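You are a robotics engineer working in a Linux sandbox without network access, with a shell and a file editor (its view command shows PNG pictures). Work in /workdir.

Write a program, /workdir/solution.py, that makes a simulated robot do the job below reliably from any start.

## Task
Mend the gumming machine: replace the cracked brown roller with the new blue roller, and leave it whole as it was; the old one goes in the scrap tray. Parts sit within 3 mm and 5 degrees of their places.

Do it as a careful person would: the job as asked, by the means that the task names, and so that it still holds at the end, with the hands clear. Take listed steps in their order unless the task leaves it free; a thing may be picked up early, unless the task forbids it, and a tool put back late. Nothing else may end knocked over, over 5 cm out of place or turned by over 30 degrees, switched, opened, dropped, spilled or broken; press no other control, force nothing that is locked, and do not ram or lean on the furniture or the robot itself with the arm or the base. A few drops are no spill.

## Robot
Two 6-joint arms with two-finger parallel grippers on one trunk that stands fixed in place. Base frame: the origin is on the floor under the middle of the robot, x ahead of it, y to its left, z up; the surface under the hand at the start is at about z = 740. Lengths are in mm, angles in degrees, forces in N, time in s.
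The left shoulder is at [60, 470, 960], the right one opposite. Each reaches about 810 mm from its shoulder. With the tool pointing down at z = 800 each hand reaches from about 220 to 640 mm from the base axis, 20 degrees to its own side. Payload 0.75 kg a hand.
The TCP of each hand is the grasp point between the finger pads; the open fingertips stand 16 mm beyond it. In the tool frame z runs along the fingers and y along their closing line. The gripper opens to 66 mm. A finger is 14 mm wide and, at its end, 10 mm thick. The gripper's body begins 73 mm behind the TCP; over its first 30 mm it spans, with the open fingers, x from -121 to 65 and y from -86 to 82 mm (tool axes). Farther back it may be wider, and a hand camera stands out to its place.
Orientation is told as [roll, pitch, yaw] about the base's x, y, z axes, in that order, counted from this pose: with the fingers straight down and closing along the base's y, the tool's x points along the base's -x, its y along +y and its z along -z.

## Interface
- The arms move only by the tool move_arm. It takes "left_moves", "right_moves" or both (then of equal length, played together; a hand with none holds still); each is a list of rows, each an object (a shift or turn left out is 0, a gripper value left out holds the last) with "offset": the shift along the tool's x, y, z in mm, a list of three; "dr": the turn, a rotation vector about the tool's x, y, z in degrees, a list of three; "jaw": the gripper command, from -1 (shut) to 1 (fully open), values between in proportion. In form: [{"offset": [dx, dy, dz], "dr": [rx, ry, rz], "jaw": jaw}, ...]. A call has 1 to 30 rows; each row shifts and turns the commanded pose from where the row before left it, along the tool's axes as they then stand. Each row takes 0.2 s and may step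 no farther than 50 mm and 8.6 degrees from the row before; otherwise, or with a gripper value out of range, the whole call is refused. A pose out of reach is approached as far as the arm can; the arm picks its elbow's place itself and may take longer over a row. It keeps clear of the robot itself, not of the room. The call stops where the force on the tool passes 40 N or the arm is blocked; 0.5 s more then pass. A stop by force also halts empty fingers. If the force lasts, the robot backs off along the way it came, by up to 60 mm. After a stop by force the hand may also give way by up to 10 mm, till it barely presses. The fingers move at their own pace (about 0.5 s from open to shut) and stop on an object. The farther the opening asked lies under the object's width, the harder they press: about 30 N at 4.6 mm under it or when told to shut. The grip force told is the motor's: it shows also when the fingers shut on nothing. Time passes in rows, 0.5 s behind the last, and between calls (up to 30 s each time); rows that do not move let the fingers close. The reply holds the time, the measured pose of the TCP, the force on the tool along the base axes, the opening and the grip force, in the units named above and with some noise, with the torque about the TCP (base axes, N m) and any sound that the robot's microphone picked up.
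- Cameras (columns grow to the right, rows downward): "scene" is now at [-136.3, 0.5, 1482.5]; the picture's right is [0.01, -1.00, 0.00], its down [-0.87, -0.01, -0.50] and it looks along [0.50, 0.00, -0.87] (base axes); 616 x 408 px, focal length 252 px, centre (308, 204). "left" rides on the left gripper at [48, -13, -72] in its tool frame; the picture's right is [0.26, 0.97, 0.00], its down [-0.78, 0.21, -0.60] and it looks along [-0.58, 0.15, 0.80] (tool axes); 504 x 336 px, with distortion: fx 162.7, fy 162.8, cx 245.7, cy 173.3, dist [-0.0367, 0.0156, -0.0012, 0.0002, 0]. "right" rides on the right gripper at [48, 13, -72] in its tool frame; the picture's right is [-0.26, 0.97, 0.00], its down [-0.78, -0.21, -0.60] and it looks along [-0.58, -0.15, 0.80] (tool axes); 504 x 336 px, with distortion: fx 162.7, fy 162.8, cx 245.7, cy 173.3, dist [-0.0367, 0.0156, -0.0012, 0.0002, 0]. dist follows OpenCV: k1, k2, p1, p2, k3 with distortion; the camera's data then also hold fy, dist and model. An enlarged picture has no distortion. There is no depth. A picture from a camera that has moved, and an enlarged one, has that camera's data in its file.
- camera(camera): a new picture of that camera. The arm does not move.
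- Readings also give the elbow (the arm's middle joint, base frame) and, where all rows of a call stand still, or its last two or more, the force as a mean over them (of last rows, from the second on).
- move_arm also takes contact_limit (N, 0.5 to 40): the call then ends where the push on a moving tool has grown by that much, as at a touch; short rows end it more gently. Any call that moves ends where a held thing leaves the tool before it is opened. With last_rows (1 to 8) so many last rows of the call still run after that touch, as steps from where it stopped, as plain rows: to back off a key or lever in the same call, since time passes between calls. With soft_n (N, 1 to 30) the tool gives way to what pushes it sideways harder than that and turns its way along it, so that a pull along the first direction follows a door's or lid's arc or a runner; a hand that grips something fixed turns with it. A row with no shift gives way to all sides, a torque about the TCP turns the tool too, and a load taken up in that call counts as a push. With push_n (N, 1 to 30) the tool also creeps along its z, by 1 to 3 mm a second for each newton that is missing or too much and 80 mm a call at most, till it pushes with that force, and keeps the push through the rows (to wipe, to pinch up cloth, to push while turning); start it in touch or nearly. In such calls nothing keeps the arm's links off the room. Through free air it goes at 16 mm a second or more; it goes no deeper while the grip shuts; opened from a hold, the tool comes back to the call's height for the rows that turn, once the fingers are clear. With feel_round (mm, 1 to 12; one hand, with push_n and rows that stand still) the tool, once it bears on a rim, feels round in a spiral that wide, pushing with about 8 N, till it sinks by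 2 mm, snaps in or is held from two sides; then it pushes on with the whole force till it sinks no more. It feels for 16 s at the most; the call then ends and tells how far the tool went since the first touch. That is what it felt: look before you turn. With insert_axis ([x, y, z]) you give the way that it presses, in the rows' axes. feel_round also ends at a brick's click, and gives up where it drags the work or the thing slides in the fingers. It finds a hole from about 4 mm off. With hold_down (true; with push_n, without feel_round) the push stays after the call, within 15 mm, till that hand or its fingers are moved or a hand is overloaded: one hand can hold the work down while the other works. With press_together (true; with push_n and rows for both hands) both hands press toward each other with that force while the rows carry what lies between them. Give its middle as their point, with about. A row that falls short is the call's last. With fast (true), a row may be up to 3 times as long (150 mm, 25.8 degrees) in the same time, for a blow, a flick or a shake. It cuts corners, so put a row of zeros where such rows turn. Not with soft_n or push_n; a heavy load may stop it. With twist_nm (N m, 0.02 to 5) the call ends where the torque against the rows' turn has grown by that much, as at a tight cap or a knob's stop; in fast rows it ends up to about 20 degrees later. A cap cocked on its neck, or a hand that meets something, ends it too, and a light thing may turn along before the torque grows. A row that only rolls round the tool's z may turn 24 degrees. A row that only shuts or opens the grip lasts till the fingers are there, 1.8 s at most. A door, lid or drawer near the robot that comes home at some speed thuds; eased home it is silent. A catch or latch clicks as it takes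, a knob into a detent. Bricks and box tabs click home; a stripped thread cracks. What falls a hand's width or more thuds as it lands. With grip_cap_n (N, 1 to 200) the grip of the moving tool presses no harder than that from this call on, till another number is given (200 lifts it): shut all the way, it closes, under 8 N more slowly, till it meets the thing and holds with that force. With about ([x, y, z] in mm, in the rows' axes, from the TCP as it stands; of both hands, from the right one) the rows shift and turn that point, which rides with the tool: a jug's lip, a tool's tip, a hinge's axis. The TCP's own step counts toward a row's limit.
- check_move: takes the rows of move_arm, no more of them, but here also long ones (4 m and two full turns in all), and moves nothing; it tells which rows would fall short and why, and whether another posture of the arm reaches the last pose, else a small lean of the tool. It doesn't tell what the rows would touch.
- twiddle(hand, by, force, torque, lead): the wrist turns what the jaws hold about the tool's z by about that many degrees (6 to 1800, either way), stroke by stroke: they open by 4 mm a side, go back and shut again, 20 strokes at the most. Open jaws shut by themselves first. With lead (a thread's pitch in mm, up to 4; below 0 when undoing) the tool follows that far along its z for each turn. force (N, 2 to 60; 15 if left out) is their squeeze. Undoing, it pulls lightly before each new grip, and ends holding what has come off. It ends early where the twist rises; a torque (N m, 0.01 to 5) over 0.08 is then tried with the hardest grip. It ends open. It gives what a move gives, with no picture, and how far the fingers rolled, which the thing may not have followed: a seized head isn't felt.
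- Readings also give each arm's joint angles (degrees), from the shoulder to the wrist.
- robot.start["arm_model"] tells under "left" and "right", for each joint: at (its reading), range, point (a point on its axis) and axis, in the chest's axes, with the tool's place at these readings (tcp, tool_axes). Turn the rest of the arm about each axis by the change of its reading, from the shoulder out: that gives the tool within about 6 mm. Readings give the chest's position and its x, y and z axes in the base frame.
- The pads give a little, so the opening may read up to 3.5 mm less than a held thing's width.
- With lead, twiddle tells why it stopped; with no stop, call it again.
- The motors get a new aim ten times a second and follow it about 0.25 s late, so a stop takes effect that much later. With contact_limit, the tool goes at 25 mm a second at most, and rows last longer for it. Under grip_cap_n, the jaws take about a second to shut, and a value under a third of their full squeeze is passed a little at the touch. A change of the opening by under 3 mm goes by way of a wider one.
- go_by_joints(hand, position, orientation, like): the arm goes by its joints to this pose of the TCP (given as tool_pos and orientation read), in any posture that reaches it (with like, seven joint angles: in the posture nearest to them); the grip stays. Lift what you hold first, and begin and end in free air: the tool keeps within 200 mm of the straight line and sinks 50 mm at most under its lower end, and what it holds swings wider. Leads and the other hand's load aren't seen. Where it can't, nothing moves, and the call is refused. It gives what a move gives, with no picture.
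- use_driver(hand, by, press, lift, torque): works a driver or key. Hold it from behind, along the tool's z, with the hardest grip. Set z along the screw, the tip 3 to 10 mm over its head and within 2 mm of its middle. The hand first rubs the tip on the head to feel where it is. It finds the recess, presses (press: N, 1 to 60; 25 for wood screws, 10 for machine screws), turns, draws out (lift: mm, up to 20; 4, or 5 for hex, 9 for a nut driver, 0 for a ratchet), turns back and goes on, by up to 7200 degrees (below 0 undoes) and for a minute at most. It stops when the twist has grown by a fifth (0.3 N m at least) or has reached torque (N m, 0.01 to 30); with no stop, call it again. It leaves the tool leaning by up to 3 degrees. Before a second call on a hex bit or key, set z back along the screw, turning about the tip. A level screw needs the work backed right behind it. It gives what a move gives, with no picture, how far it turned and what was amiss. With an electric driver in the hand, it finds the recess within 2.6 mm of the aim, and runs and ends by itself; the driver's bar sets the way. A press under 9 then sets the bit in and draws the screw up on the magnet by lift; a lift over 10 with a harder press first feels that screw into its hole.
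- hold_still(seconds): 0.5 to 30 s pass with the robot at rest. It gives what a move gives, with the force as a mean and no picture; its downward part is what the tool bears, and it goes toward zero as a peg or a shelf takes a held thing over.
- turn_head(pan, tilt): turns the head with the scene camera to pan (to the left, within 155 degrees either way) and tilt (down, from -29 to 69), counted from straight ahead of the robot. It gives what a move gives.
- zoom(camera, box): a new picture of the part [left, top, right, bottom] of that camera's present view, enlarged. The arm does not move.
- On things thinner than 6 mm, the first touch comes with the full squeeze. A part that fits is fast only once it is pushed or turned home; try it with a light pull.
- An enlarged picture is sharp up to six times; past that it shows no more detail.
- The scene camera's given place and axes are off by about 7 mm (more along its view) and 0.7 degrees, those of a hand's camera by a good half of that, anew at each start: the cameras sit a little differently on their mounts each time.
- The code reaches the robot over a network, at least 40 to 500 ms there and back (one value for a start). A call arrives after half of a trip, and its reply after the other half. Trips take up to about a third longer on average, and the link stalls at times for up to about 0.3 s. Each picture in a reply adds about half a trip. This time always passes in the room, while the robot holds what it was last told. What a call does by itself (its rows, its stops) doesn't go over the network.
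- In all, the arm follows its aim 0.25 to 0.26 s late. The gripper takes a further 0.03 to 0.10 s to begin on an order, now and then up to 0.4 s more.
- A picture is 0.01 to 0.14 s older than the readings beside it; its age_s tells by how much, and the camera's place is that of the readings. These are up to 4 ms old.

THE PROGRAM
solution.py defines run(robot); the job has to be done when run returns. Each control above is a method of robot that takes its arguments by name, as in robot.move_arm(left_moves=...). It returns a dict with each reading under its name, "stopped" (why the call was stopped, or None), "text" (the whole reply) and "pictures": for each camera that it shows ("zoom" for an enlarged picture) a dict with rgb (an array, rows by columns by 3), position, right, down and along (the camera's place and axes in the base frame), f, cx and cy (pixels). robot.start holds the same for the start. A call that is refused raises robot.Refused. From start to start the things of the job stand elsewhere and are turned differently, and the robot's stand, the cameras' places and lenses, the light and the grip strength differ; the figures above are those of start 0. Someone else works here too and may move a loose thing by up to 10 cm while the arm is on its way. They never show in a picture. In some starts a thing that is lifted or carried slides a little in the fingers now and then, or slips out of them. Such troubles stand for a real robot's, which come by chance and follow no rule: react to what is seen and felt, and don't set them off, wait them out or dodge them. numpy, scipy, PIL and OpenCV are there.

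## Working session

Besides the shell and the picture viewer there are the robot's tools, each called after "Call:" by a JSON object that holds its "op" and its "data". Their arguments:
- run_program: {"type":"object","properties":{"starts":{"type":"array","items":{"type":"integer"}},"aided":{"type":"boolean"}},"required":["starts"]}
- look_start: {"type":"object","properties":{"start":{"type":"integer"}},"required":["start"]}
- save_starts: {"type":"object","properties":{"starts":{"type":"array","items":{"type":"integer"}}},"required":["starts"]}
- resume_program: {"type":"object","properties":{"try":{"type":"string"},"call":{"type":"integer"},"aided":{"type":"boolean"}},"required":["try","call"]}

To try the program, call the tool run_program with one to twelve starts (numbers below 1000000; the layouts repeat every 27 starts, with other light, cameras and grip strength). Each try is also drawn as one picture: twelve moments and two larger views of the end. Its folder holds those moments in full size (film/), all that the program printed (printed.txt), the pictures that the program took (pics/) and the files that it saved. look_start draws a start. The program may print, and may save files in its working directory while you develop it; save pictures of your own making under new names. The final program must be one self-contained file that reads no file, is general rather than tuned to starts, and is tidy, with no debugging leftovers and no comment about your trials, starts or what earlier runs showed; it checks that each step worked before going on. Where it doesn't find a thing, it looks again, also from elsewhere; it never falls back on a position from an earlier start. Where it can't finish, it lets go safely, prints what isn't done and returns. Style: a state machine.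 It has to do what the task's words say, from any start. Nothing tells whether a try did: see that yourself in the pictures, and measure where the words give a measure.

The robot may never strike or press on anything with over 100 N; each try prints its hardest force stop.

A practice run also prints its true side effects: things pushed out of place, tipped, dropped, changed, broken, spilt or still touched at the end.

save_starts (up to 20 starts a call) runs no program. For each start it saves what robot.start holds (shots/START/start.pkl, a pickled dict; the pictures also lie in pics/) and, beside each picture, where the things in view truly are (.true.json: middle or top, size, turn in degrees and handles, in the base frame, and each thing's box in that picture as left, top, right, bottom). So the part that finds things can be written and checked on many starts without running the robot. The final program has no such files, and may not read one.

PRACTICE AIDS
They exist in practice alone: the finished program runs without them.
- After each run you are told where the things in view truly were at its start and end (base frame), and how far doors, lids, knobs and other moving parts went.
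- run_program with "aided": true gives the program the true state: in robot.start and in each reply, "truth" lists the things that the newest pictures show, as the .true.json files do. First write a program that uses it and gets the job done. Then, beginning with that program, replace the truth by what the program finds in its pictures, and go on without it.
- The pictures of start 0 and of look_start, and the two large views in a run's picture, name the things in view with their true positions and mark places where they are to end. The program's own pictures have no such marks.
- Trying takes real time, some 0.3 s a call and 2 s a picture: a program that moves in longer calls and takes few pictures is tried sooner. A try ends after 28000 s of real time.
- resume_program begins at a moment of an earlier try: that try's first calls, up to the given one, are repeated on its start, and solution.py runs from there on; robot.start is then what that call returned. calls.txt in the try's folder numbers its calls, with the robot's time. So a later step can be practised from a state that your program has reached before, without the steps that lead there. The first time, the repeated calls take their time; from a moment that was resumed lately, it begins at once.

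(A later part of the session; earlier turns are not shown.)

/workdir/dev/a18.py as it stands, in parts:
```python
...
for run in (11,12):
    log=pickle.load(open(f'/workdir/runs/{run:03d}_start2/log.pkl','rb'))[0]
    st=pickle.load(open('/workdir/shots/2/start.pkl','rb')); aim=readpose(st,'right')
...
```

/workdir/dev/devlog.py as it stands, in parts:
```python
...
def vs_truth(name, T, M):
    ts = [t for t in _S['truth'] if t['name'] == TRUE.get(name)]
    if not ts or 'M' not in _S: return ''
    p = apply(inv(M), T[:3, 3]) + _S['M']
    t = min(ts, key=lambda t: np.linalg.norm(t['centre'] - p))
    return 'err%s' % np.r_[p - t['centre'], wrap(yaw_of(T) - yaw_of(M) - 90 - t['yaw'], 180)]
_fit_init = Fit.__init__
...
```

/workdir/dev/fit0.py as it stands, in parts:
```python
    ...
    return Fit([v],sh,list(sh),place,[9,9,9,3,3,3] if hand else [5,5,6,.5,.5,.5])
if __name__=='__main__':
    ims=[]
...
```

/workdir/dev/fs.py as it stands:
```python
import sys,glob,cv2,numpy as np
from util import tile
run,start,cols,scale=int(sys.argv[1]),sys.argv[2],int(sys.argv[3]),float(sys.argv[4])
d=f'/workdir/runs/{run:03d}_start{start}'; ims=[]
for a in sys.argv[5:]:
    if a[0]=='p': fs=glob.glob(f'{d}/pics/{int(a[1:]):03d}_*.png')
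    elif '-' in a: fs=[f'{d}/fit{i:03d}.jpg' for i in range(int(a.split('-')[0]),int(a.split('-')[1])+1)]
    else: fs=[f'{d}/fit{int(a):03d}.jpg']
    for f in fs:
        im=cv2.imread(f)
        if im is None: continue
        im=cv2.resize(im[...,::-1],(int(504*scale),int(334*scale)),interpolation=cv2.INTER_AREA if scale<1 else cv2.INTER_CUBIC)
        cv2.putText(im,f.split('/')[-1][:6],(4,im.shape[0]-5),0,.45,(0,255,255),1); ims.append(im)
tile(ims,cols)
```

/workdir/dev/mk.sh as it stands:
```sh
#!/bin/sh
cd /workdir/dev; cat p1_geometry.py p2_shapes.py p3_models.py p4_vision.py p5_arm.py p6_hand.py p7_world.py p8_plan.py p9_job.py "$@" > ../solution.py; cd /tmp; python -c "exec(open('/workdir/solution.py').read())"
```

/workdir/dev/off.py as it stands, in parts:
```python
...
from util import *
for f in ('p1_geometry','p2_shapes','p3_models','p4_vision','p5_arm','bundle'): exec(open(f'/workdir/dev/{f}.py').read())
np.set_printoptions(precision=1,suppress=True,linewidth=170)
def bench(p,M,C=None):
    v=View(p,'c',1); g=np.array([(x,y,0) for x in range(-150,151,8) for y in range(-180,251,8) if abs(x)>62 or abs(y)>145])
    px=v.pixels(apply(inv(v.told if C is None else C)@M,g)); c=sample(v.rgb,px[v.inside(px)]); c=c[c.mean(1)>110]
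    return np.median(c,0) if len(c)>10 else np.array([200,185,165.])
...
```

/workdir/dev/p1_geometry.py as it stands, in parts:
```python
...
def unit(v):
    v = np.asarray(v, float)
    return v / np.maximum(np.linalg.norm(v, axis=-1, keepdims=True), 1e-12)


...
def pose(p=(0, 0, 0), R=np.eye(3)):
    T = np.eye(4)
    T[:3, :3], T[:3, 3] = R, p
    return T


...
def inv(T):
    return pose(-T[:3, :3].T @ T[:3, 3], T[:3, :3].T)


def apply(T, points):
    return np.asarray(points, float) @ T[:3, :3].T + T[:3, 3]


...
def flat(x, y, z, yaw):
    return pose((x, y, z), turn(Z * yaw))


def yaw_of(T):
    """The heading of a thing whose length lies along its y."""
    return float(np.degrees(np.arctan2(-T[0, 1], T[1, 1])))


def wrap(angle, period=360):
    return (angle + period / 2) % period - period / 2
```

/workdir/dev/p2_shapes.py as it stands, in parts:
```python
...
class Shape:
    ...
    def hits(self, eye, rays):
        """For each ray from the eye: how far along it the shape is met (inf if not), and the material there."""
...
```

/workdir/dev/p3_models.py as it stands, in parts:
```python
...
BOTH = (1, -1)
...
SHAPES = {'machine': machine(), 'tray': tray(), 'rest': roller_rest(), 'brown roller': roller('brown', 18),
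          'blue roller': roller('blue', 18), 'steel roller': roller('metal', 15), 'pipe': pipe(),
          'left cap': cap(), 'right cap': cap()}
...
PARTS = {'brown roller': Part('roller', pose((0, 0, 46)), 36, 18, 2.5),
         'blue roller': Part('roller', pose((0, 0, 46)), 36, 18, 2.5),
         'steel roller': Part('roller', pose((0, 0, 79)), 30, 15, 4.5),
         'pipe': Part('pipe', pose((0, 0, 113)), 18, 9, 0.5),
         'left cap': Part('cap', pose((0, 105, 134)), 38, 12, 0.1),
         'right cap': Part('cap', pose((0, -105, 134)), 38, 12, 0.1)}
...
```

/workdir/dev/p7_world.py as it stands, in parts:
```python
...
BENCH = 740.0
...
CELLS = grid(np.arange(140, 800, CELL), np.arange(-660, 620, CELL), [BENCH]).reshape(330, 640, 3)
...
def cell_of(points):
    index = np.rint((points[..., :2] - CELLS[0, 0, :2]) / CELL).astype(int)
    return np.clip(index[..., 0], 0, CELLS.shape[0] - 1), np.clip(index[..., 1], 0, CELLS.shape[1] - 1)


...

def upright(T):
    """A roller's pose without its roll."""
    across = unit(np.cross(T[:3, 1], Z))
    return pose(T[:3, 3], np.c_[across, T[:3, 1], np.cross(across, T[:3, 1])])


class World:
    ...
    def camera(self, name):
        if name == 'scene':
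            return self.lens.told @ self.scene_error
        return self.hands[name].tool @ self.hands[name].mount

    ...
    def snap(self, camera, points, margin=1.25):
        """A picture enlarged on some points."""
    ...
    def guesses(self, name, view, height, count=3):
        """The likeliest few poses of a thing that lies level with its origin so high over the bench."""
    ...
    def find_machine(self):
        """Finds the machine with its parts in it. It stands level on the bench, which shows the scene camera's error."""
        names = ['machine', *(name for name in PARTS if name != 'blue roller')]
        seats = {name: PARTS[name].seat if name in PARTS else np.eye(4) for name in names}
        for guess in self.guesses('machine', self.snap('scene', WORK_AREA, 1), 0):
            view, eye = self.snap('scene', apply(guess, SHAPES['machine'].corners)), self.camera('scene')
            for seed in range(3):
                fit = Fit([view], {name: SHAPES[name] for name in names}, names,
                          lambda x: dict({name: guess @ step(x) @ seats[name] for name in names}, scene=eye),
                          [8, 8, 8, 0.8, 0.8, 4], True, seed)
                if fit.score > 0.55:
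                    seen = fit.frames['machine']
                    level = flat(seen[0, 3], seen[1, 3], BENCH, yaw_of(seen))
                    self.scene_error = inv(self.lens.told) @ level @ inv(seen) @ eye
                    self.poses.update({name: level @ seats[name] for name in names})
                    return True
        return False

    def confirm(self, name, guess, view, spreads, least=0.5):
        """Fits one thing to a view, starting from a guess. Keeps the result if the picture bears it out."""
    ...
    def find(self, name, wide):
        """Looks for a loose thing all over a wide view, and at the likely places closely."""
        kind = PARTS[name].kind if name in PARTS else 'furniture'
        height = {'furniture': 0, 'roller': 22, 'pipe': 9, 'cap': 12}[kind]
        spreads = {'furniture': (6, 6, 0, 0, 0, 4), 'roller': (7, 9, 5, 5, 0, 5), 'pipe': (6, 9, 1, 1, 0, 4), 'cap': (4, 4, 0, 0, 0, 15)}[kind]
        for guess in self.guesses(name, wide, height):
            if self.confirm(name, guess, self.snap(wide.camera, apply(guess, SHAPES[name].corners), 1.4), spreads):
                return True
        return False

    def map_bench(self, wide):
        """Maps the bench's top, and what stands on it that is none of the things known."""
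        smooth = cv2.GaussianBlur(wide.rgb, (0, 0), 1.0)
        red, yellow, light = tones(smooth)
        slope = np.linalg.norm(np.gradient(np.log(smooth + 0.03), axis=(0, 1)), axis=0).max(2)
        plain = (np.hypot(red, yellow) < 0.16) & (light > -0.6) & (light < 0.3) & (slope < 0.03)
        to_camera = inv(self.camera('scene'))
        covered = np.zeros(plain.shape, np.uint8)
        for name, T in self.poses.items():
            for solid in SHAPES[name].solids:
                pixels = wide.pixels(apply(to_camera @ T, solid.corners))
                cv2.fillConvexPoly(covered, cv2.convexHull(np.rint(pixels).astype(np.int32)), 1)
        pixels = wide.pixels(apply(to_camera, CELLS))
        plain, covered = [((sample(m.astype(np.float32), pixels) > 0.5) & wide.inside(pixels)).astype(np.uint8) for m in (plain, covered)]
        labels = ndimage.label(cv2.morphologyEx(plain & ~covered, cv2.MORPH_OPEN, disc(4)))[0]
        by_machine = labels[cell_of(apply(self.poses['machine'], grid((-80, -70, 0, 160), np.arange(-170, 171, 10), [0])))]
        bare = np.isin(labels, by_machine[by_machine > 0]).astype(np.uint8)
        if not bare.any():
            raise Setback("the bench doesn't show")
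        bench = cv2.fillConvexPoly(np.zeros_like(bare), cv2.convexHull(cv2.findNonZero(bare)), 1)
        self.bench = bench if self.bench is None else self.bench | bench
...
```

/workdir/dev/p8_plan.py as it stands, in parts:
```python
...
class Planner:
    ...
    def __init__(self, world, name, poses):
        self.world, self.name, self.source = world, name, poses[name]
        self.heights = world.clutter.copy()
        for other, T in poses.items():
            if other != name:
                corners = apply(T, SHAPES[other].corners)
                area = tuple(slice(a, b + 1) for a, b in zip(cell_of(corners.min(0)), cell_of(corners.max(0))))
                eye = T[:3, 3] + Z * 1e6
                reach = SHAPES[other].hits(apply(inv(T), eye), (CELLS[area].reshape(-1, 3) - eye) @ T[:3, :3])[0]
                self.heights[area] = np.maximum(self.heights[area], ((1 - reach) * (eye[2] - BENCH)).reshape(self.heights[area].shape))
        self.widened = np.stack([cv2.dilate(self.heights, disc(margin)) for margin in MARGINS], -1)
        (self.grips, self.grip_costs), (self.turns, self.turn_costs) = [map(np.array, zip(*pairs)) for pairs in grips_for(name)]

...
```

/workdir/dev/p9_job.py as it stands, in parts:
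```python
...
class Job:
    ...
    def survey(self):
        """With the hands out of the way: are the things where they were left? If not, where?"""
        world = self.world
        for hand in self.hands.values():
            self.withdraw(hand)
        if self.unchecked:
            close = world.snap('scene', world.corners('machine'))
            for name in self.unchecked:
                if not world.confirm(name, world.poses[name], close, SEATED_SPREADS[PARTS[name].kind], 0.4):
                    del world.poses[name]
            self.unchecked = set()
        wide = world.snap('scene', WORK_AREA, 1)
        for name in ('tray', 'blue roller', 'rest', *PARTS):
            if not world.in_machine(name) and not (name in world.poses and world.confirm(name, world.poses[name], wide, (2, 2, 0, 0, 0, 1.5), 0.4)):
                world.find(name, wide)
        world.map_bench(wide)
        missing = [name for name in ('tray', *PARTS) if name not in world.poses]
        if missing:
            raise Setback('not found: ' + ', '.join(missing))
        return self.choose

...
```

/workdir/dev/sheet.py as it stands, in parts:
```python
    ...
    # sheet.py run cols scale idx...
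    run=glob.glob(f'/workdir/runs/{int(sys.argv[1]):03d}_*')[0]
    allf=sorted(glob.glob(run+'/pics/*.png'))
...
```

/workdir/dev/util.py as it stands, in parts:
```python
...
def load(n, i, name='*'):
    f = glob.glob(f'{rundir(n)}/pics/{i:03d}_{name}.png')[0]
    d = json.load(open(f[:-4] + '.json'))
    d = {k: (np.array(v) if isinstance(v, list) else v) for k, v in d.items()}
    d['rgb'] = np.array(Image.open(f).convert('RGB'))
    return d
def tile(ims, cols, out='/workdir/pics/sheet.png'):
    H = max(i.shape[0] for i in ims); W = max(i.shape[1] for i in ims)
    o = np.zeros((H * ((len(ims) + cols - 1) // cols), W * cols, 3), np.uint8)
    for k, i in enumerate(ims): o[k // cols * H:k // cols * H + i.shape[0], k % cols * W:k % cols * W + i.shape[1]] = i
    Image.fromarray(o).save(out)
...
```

```bash
cd /workdir/dev; cat ../runs/013_start2/log.txt; cat > maps.py <<'E'
import sys,pickle,glob,numpy as np,cv2
from util import tile
for f in ('p1_geometry','p2_shapes','p3_models','p4_vision','p5_arm','p6_hand','p7_world','p8_plan'): exec(open(f'/workdir/dev/{f}.py').read())
def mapim(poses,bench,clutter,extra={}):
    im=np.zeros(bench.shape+(3,),np.uint8); im[bench>0]=(200,185,160); im[clutter>0]=(120,60,120); im[clutter>100]=(255,0,255)
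    col=dict(green=(60,130,110),metal=(150,150,150),brown=(100,60,20),blue=(30,80,230),brass=(200,150,0),white=(255,255,255),red=(230,30,30),wood=(220,160,80),yellow=(240,210,0))
    for n,T in [*poses.items(),*extra.items()]:
        for s in SHAPES[n].solids:
            i,j=cell_of(apply(T,s.corners)); cv2.fillConvexPoly(im,cv2.convexHull(np.c_[j,i].astype(np.int32)),col[s.material])
    return im[::-1,::-1].copy()
if __name__=='__main__':
    ims=[]
    for d in sorted(glob.glob(f'/workdir/runs/{int(sys.argv[1]):03d}_*')):
        m=pickle.load(open(d+'/log.pkl','rb'))['maps']
        if m: im=mapim(*m[0]); cv2.putText(im,d.split('_')[-1],(4,20),0,.6,(0,255,0),2); ims.append(im)
    tile(ims,int(sys.argv[2]))
E
python maps.py 13 1; cp ../pics/sheet.png ../pics/map.png; python fs.py 13 2 3 1 0-8
```

```text
0 PREPARE 
6   fit [0] machine sc 0.69 mac0.80/284 bro0.70/52 ste0.54/47 pip0.55/108 lef0.43/25 rig0.58/33 x [-15.9  -1.1  16.1  -0.   -0.3   0.2]  1.2s
6 CALIBRATE 
8   fit [1] 1 sc 0.94 10.96/42 -10.96/45 x [-3.2  1.1  2.4  0.2 -0.  -0.3]  0.2s
9   fit [2] machine sc 0.68 mac0.71/147 bro0.46/5 ste0.46/7 pip0.56/35 lef0.82/26 rig0.74/19 x [-0.4 -0.  -0.1 -0.2 -0.  -0.4]  1.0s
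12   fit [3] 1 sc 0.73 10.81/40 -10.69/39 x [ 2.3  1.2 -1.6 -0.1 -0.   0.1]  0.2s
13   fit [4] machine sc 0.62 mac0.61/150 bro0.37/6 ste0.36/8 pip0.73/32 lef0.69/18 rig0.71/25 x [-0.9  0.1  0.8  1.9 -0.3  0.1]  1.0s
14 SURVEY 
16   fit [5] tray sc 0.64 tra0.64/304 x [ -5.8 -14.5  -1. ] err[ -3.4  -1.  -17.   89.8] 0.5s
17   fit [6] blue roller sc 0.85 blu0.86/132 x [ 2.6 -1.9  0.3  1.1 -0.6] err[ 5.   1.8 -7.7  0.3] 0.4s
18   fit [7] rest sc 0.85 res0.86/378 x [ 1.7  4.6 -1.3]  0.5s
18   fit [8] blue roller sc 0.69 blu0.78/16 x [-0.1  0.1 -0. ] err[ 4.9  2.  -7.7  0.2] 0.4s
18   pose brown roller [ 0.  0. 46.] 0.2 err[-0.  0.  0.  0.]
18   pose steel roller [ 0.  0. 79.] 0.2 err[-0.  0.  0.  0.]
18   pose pipe [  0.   0. 113.] 0.2 err[-0.  0.  0.  0.]
18   pose left cap [  0. 105. 134.] 0.2 err[0. 0. 0. 0.]
18   pose right cap [  -0. -105.  134.] 0.2 err[-0.  0.  0.  0.]
18   pose tray [ -29.4 -239.     0. ] -91.0 err[ -3.4  -1.  -17.   89.8]
18   pose blue roller [-59.1 311.   22.3] -15.6 err[ 4.9  2.  -7.7  0.2]
18   pose rest [  7.8 287.1   0. ] -16.3 
18 CHOOSE 
18  move right cap right cost 2.4 take [  -0.  -103.1  150.7   90.2    0.     8. ] put [-158.1    5.    28.7    0.     8.    -0. ] 2.0s
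```

View /workdir/pics/sheet.png

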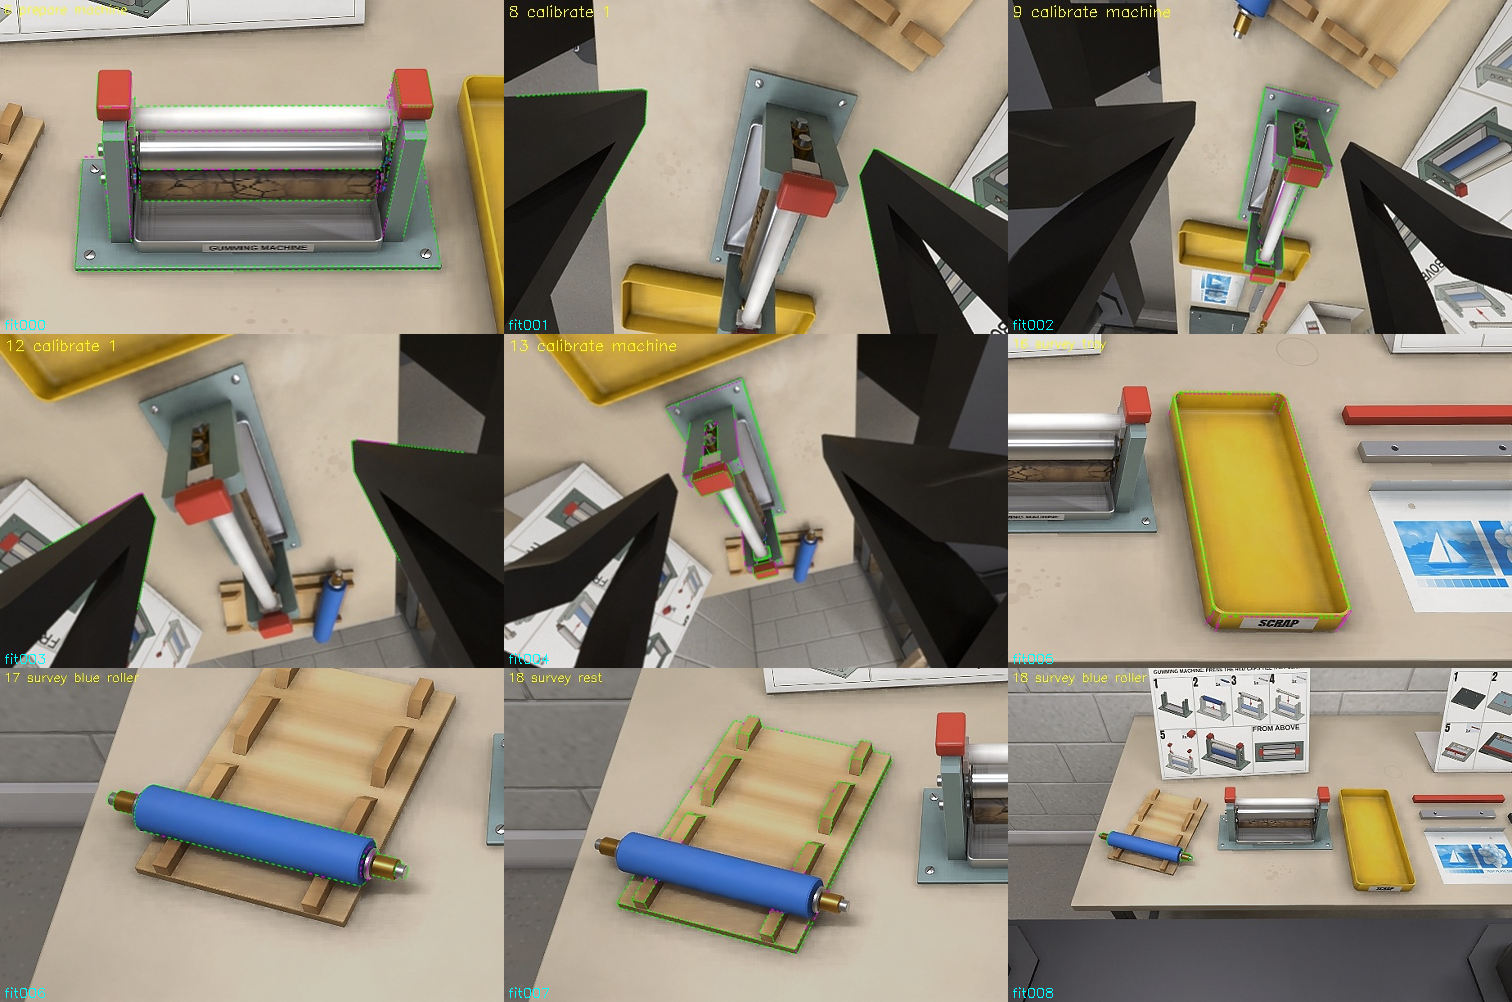

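View /workdir/pics/map.png

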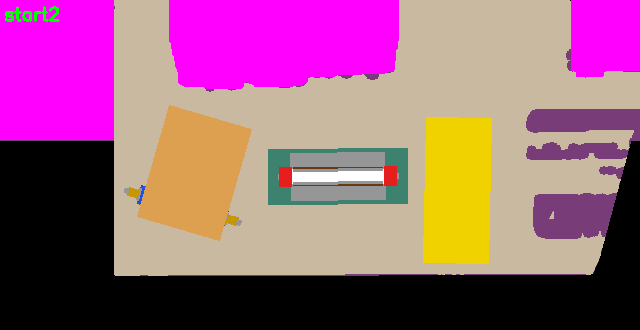

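```bash
cd /workdir/dev; python - <<'E'
s=open('p7_world.py').read()
s=s.replace('''                          [8, 8, 8, 0.8, 0.8, 4], True, seed)''','''                          [12, 8, 12, 0.8, 0.8, 4], True, seed)''')
s=s.replace('''                    level = flat(seen[0, 3], seen[1, 3], BENCH, yaw_of(seen))
''','''                    level = flat(*along_sight(eye, seen[:3, 3], BENCH), yaw_of(seen))
''')
s=s.replace('''def upright(T):
    """A roller's pose without its roll."""
    across = unit(np.cross(T[:3, 1], Z))
    return pose(T[:3, 3], np.c_[across, T[:3, 1], np.cross(across, T[:3, 1])])
''','''def along_sight(eye, point, height):
    """Where a camera's line of sight to a point has a height."""
    return eye[:3, 3] + (point - eye[:3, 3]) * (np.asarray(height)[..., None] - eye[2, 3]) / (point[2] - eye[2, 3])


def rod_pose(middle, axis):
    across = unit(np.cross(axis, Z))
    return pose(middle, np.c_[across, unit(axis), np.cross(across, unit(axis))])


def height_map(poses):
    heights = np.zeros(CELLS.shape[:2], np.float32)
    for name, T in poses.items():
        corners, eye = apply(T, SHAPES[name].corners), T[:3, 3] + Z * 1e6
        area = tuple(slice(a, b + 1) for a, b in zip(cell_of(corners.min(0)), cell_of(corners.max(0))))
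        reach = SHAPES[name].hits(apply(inv(T), eye), (CELLS[area].reshape(-1, 3) - eye) @ T[:3, :3])[0]
        heights[area] = np.maximum(heights[area], ((1 - reach) * (eye[2] - BENCH)).reshape(heights[area].shape))
    return heights
''')
s=s.replace('''        for guess in self.guesses(name, wide, height):
            if self.confirm(name, guess, self.snap(wide.camera, apply(guess, SHAPES[name].corners), 1.4), spreads):
                return True
        return False
''','''        for guess in self.guesses(name, wide, height):
            close = self.snap(wide.camera, apply(guess, SHAPES[name].corners), 1.4)
            if self.confirm(name, guess, close, spreads):
                if kind in ('roller', 'pipe'):
                    self.confirm(name, self.borne(name, self.camera(wide.camera)), close, (2, 2, 0.5, 0.5, 0, 1))
                return True
        return False

    def borne(self, name, eye):
        """One picture leaves a rod's ends free along the lines of sight. This gives the pose in which both halves bear
        on what lies under them."""
        heights = height_map({other: T for other, T in self.poses.items() if other != name})
        ends = [along_sight(eye, apply(self.poses[name], Y * 112 * end), BENCH + np.arange(6, 150, 1.5)) for end in BOTH]
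        first, second = np.reshape(np.broadcast_arrays(ends[0][:, None], ends[1]), (2, -1, 3))
        stretch = np.abs(np.linalg.norm(first - second, axis=1) - 224)
        near = stretch < max(6, stretch.min() + 1)
        middle, axis, stretch = (first + second)[near] / 2, unit(first - second)[near], stretch[near]
        ys, share = np.linspace(-112, 112, 58), np.array([-0.8, -0.45, 0, 0.45, 0.8])
        radius = np.where(np.abs(ys) < 90, PARTS[name].foot, 8.5)[:, None, None]
        belly = (middle[:, None, None] + axis[:, None, None] * ys[:, None, None] + radius
                 * (unit(np.cross(axis, Z))[:, None, None] * share[:, None] - Z * np.sqrt(1 - share[:, None] ** 2)))
        gaps = (belly[..., 2] - BENCH - heights[cell_of(belly)]).reshape(len(middle), 2, -1).min(2)
        best = np.argmin(np.abs(gaps).sum(1) + 0.7 * stretch + 3 * np.abs(axis[:, 2]))
        return rod_pose(middle[best], axis[best])
''')
open('p7_world.py','w').write(s)
s=open('p8_plan.py').read()
a=s.index("        self.heights = world.clutter.copy()"); b=s.index("        self.widened =")
s=s[:a]+"        self.heights = np.maximum(world.clutter, height_map({other: T for other, T in poses.items() if other != name}))\n"+s[b:]
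open('p8_plan.py','w').write(s)
s=open('p9_job.py').read()
s=s.replace("for name in ('tray', 'blue roller', 'rest', *PARTS):","for name in ('tray', 'rest', *PARTS):")
open('p9_job.py','w').write(s)
s=open('devlog.py').read()
s=s.replace("    return 'err%s' % np.r_[p - t['centre'], wrap(yaw_of(T) - yaw_of(M) - 90 - t['yaw'], 180)]","    if name == 'tray': return 'err%s' % np.r_[(p - t['centre'])[:2], wrap(yaw_of(T) - yaw_of(M) - t['yaw'], 180)]\n    return 'err%s' % np.r_[p - t['centre'], wrap(yaw_of(T) - yaw_of(M) - 90 - t['yaw'], 180)]")
open('devlog.py','w').write(s)
E
./mk.sh devlog.py
```

```text
(no output)
```

Call:
{"op": "run_program", "data": {"starts": [2], "aided": true}}

```text
start 2: the program ran to its end; ended at 2547 s after 1691 calls; force stops 0; side effects: none; picture: runs/014_start2/film.png
truly, at the start (base frame, mm): new blue roller middle [388.0, 254.0, 770.0], turned -106.0 degrees; steel roller middle [452.0, -55.0, 819.0], turned -90.0 degrees; gum pipe middle [452.0, -55.0, 853.0], turned -90.0 degrees; keeper cap middle [452.0, 50.0, 874.0], turned -90.0 degrees; keeper cap middle [452.0, -160.0, 874.0], turned -90.0 degrees; cracked brown roller middle [452.0, -55.0, 786.0], turned -90.0 degrees; scrap top [426.0, -293.0, 744.0], turned -91.0 degrees; roller rest middle [460.0, 233.0, 750.0], turned -106.0 degrees; scrap tray middle [426.0, -293.0, 757.0], turned -91.0 degrees; leaflet middle [747.0, 54.0, 873.0], turned -86.0 degrees
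truly, at the end (base frame, mm): new blue roller middle [452.0, -55.0, 786.0], turned -90.0 degrees; steel roller middle [453.0, -54.0, 818.0], turned -90.0 degrees; gum pipe middle [305.0, 262.0, 749.0], turned -104.0 degrees; keeper cap middle [324.0, 98.0, 752.0], turned -120.0 degrees; keeper cap middle [365.0, -49.0, 752.0], turned 180.0 degrees; cracked brown roller middle [416.0, -283.0, 762.0], turned 180.0 degrees; scrap top [426.0, -293.0, 744.0], turned -91.0 degrees; test plate middle [377.0, -533.0, 749.0], turned -90.0 degrees; scrap tray middle [426.0, -293.0, 757.0], turned -91.0 degrees; head clamp bar middle [502.0, -533.0, 746.0], turned -90.0 degrees; roller rest middle [432.0, 243.0, 750.0], turned -106.0 degrees
choose: no way is free to go on with the pipe
choose: no way is free to go on with the pipe
choose: no way is free to go on with the pipe
choose: no way is free to go on with the pipe
choose: no way is free to go on with the pipe
choose: no way is free to go on with the pipe
choose: no way is free to go on with the pipe
choose: no way is free to go on with the pipe
choose: no way is free to go on with the pipe
choose: no way is free to go on with the pipe
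choose: no way is free to go on with the pipe
choose: no way is free to go on with the pipe
choose: no way is free to go on with the pipe
choose: no way is free to go on with the pipe
choose: no way is free to go on with the pipe
choose: no way is free to go on with the pipe
choose: no way is free to go on with the pipe
choose: no way is free to go on with the pipe
choose: no way is free to go on with the pipe
choose: no way is free to go on with the pipe
Not done: pipe, left cap, right cap
calls 1691 cpu 657
```

```bash
cd /workdir/runs/014_start2; grep -E "move |SETBACK|STOP|HEARD" log.txt | cut -c1-170 | head -70
```

```text
18  move right cap right cost 2.4 take [   0.  -103.1  150.7   90.2   -0.     8. ] put [-88.1   5.   28.7   0.    8.   -0. ] 2.1s
34 HEARD pop
53  move left cap left cost 2.1 take [  0.  104.3 151.3 -89.8  -0.  -16. ] put [-130.3  154.4   29.3 -120.    -8.   -13.8] 1.2s
66 HEARD pop
85  move pipe left cost 14.2 take [  0.   13.4 124.1 -89.8  -0.  -30. ] put [-137.6  333.2   20.1 -100.    -5.1  -29.5] 0.7s
118  move steel roller right cost 10.6 take [ 0.   1.9 84.7 90.2 -0.   8. ] put [-150.    -8.1   20.7   90.     0.     8. ] 0.5s
161  move brown roller right cost 2.5 take [ 0.   1.9 51.7 90.2 -0.   8. ] put [ -27.8 -236.6   27.7   -1.1    8.    -0.2] 0.1s
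214  move blue roller left cost 2.6 take [-65.5 309.6  32.9  74.    2.4   8.1] put [  8.2 288.7  30.7  73.7   2.3   7.7] 0.2s
242  move blue roller left cost 2.6 take [  7.6 288.6  30.7  73.9   2.2   7.7] put [  6.8 289.   30.7  73.7   2.3   7.7] 0.2s
275  move blue roller left cost 2.6 take [  6.8 288.1  30.7  73.7   2.3   7.7] put [  6.1 288.6  30.7  73.8   2.3   7.7] 0.2s
308  move blue roller left cost 2.6 take [  5.  288.4  30.7  73.7   2.3   7.7] put [  4.4 289.6  30.7  73.7   2.3   7.7] 0.2s
341  move blue roller left cost 2.6 take [  4.6 287.6  30.7  73.7   2.3   7.7] put [  4.6 289.2  30.7  73.7   2.3   7.7] 0.2s
373  move blue roller left cost 2.6 take [  3.7 288.6  30.7  73.7   2.3   7.7] put [  3.3 289.6  30.7  73.7   2.3   7.7] 0.3s
404  move blue roller left cost 2.6 take [  3.  288.5  30.7  73.8   2.2   7.7] put [  2.9 289.7  30.7  73.8   2.3   7.7] 0.2s
436  move blue roller left cost 2.6 take [  2.4 289.1  30.7  73.9   2.2   7.7] put [  2.2 290.1  30.7  73.8   2.3   7.7] 0.2s
468  move blue roller left cost 2.6 take [  1.6 289.4  30.7  73.8   2.2   7.7] put [  1.6 290.4  30.7  73.7   2.3   7.7] 0.2s
501  move blue roller left cost 2.5 take [  0.7 290.1  30.7  73.9   2.2   7.7] put [  0.4 291.2  30.7  73.7   2.3   7.7] 0.2s
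536  move blue roller left cost 2.7 take [ -0.9 290.5  30.7  73.8   2.3   7.7] put [ -1.  291.9  30.7  73.6   2.3   7.7] 0.2s
571  move blue roller left cost 2.7 take [  0.4 290.8  30.7  73.7   2.3   7.7] put [  0.3 291.3  30.7  73.5   2.3   7.7] 0.2s
607  move blue roller left cost 2.7 take [ -5.9 292.   32.8  73.4   2.2   7.2] put [ -3.7 292.5  30.7  73.5   2.3   7.7] 0.2s
640  move blue roller left cost 2.7 take [ -4.4 291.9  30.7  73.7   2.3   7.7] put [ -5.  292.5  30.7  73.6   2.3   7.7] 0.2s
674  move blue roller left cost 2.7 take [ -5.3 291.6  30.7  73.6   2.3   7.7] put [ -5.6 293.   30.7  73.5   2.3   7.7] 0.2s
713  move blue roller left cost 2.7 take [ -5.6 292.4  30.7  73.7   2.3   7.7] put [ -5.8 293.2  30.7  73.5   2.3   7.7] 0.2s
745  move blue roller left cost 2.7 take [ -6.7 292.   30.7  73.6   2.3   7.7] put [ -7.1 293.4  30.7  73.6   2.3   7.7] 0.2s
779  move blue roller left cost 2.7 take [ -7.9 293.3  30.7  73.9   2.2   7.7] put [ -8.3 294.5  30.7  73.7   2.3   7.7] 0.2s
814  move blue roller left cost 2.7 take [ -7.5 293.1  30.7  73.9   2.2   7.7] put [ -7.9 294.1  30.7  73.6   2.3   7.7] 0.2s
849  move blue roller left cost 2.7 take [ -7.  293.8  30.7  73.7   2.3   7.7] put [ -7.4 293.7  30.7  73.6   2.3   7.7] 0.2s
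880  move blue roller left cost 2.7 take [ -7.8 293.   30.7  74.1   2.2   7.7] put [ -8.4 294.   30.7  74.    2.2   7.7] 0.4s
912  move blue roller left cost 2.7 take [ -8.  293.6  30.7  74.    2.2   7.7] put [ -8.3 294.3  30.7  73.9   2.2   7.7] 0.3s
948  move blue roller left cost 2.7 take [ -8.3 293.7  30.7  74.1   2.2   7.7] put [ -8.7 294.3  30.7  74.    2.2   7.7] 0.4s
984  move blue roller left cost 2.7 take [ -8.5 293.4  30.7  74.2   2.2   7.7] put [ -8.8 294.5  30.7  74.    2.2   7.7] 0.2s
1017  move blue roller left cost 2.7 take [ -8.4 294.5  30.7  74.3   2.2   7.7] put [ -9.  294.4  30.7  74.    2.2   7.7] 0.2s
1051  move blue roller left cost 2.7 take [ -9.4 293.1  30.7  74.2   2.2   7.7] put [ -9.5 294.5  30.7  74.1   2.2   7.7] 0.2s
1083  move blue roller left cost 2.7 take [-10.1 293.4  30.7  74.    2.2   7.7] put [-10.1 295.1  30.7  74.    2.2   7.7] 0.2s
1117  move blue roller left cost 2.7 take [-11.2 294.2  30.7  74.1   2.2   7.7] put [-11.3 295.5  30.7  74.    2.2   7.7] 0.2s
1152  move blue roller left cost 2.7 take [-12.  295.8  30.7  74.    2.2   7.7] put [-12.5 296.3  30.7  73.9   2.2   7.7] 0.2s
1184  move blue roller left cost 2.7 take [-13.5 295.5  30.7  73.9   2.2   7.7] put [-13.7 296.5  30.7  73.9   2.2   7.7] 0.2s
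1217  move blue roller left cost 2.7 take [-14.3 295.9  30.7  74.    2.2   7.7] put [-14.3 296.8  30.7  73.9   2.2   7.7] 0.2s
1249  move blue roller left cost 2.7 take [-15.3 295.9  30.7  74.1   2.2   7.7] put [-15.5 297.2  30.7  74.    2.2   7.7] 0.2s
1282  move blue roller left cost 2.7 take [-15.6 296.5  30.7  74.    2.2   7.7] put [-15.9 297.2  30.7  74.    2.2   7.7] 0.2s
1316  move blue roller left cost 2.7 take [-15.7 296.5  30.7  73.9   2.2   7.7] put [-15.8 297.7  30.7  73.8   2.3   7.7] 0.2s
1350  move blue roller left cost 8.0 take [ -17.4  294.9   36.3 -106.1   -4.4  -15.3] put [ -2.6  -0.7  51.8 -89.8  23.  -16. ] 0.1s
1412  move steel roller right cost 2.9 take [-146.4   -8.4   20.7   90.1    0.     8. ] put [ 0.   1.9 84.7 90.2 -0.   8. ] 0.1s
1481  move steel roller right cost 3.6 take [ -0.   -7.1  83.5 -89.8   0.    7.9] put [ -0.   -4.1  83.8 -89.8   0.    8. ] 0.1s
1566  move steel roller right cost 3.6 take [-0.  -1.3 84.3 90.2  0.   7.9] put [ 0.   1.9 84.7 90.2 -0.   8. ] 0.1s
1653 SETBACK no way is free to go on with the pipe
1655 SETBACK no way is free to go on with the pipe
1657 SETBACK no way is free to go on with the pipe
1659 SETBACK no way is free to go on with the pipe
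1661 SETBACK no way is free to go on with the pipe
1663 SETBACK no way is free to go on with the pipe
1665 SETBACK no way is free to go on with the pipe
1667 SETBACK no way is free to go on with the pipe
1669 SETBACK no way is free to go on with the pipe
1671 SETBACK no way is free to go on with the pipe
1673 SETBACK no way is free to go on with the pipe
1675 SETBACK no way is free to go on with the pipe
1677 SETBACK no way is free to go on with the pipe
1679 SETBACK no way is free to go on with the pipe
1681 SETBACK no way is free to go on with the pipe
1683 SETBACK no way is free to go on with the pipe
1685 SETBACK no way is free to go on with the pipe
1687 SETBACK no way is free to go on with the pipe
1689 SETBACK no way is free to go on with the pipe
1691 SETBACK no way is free to go on with the pipe
```

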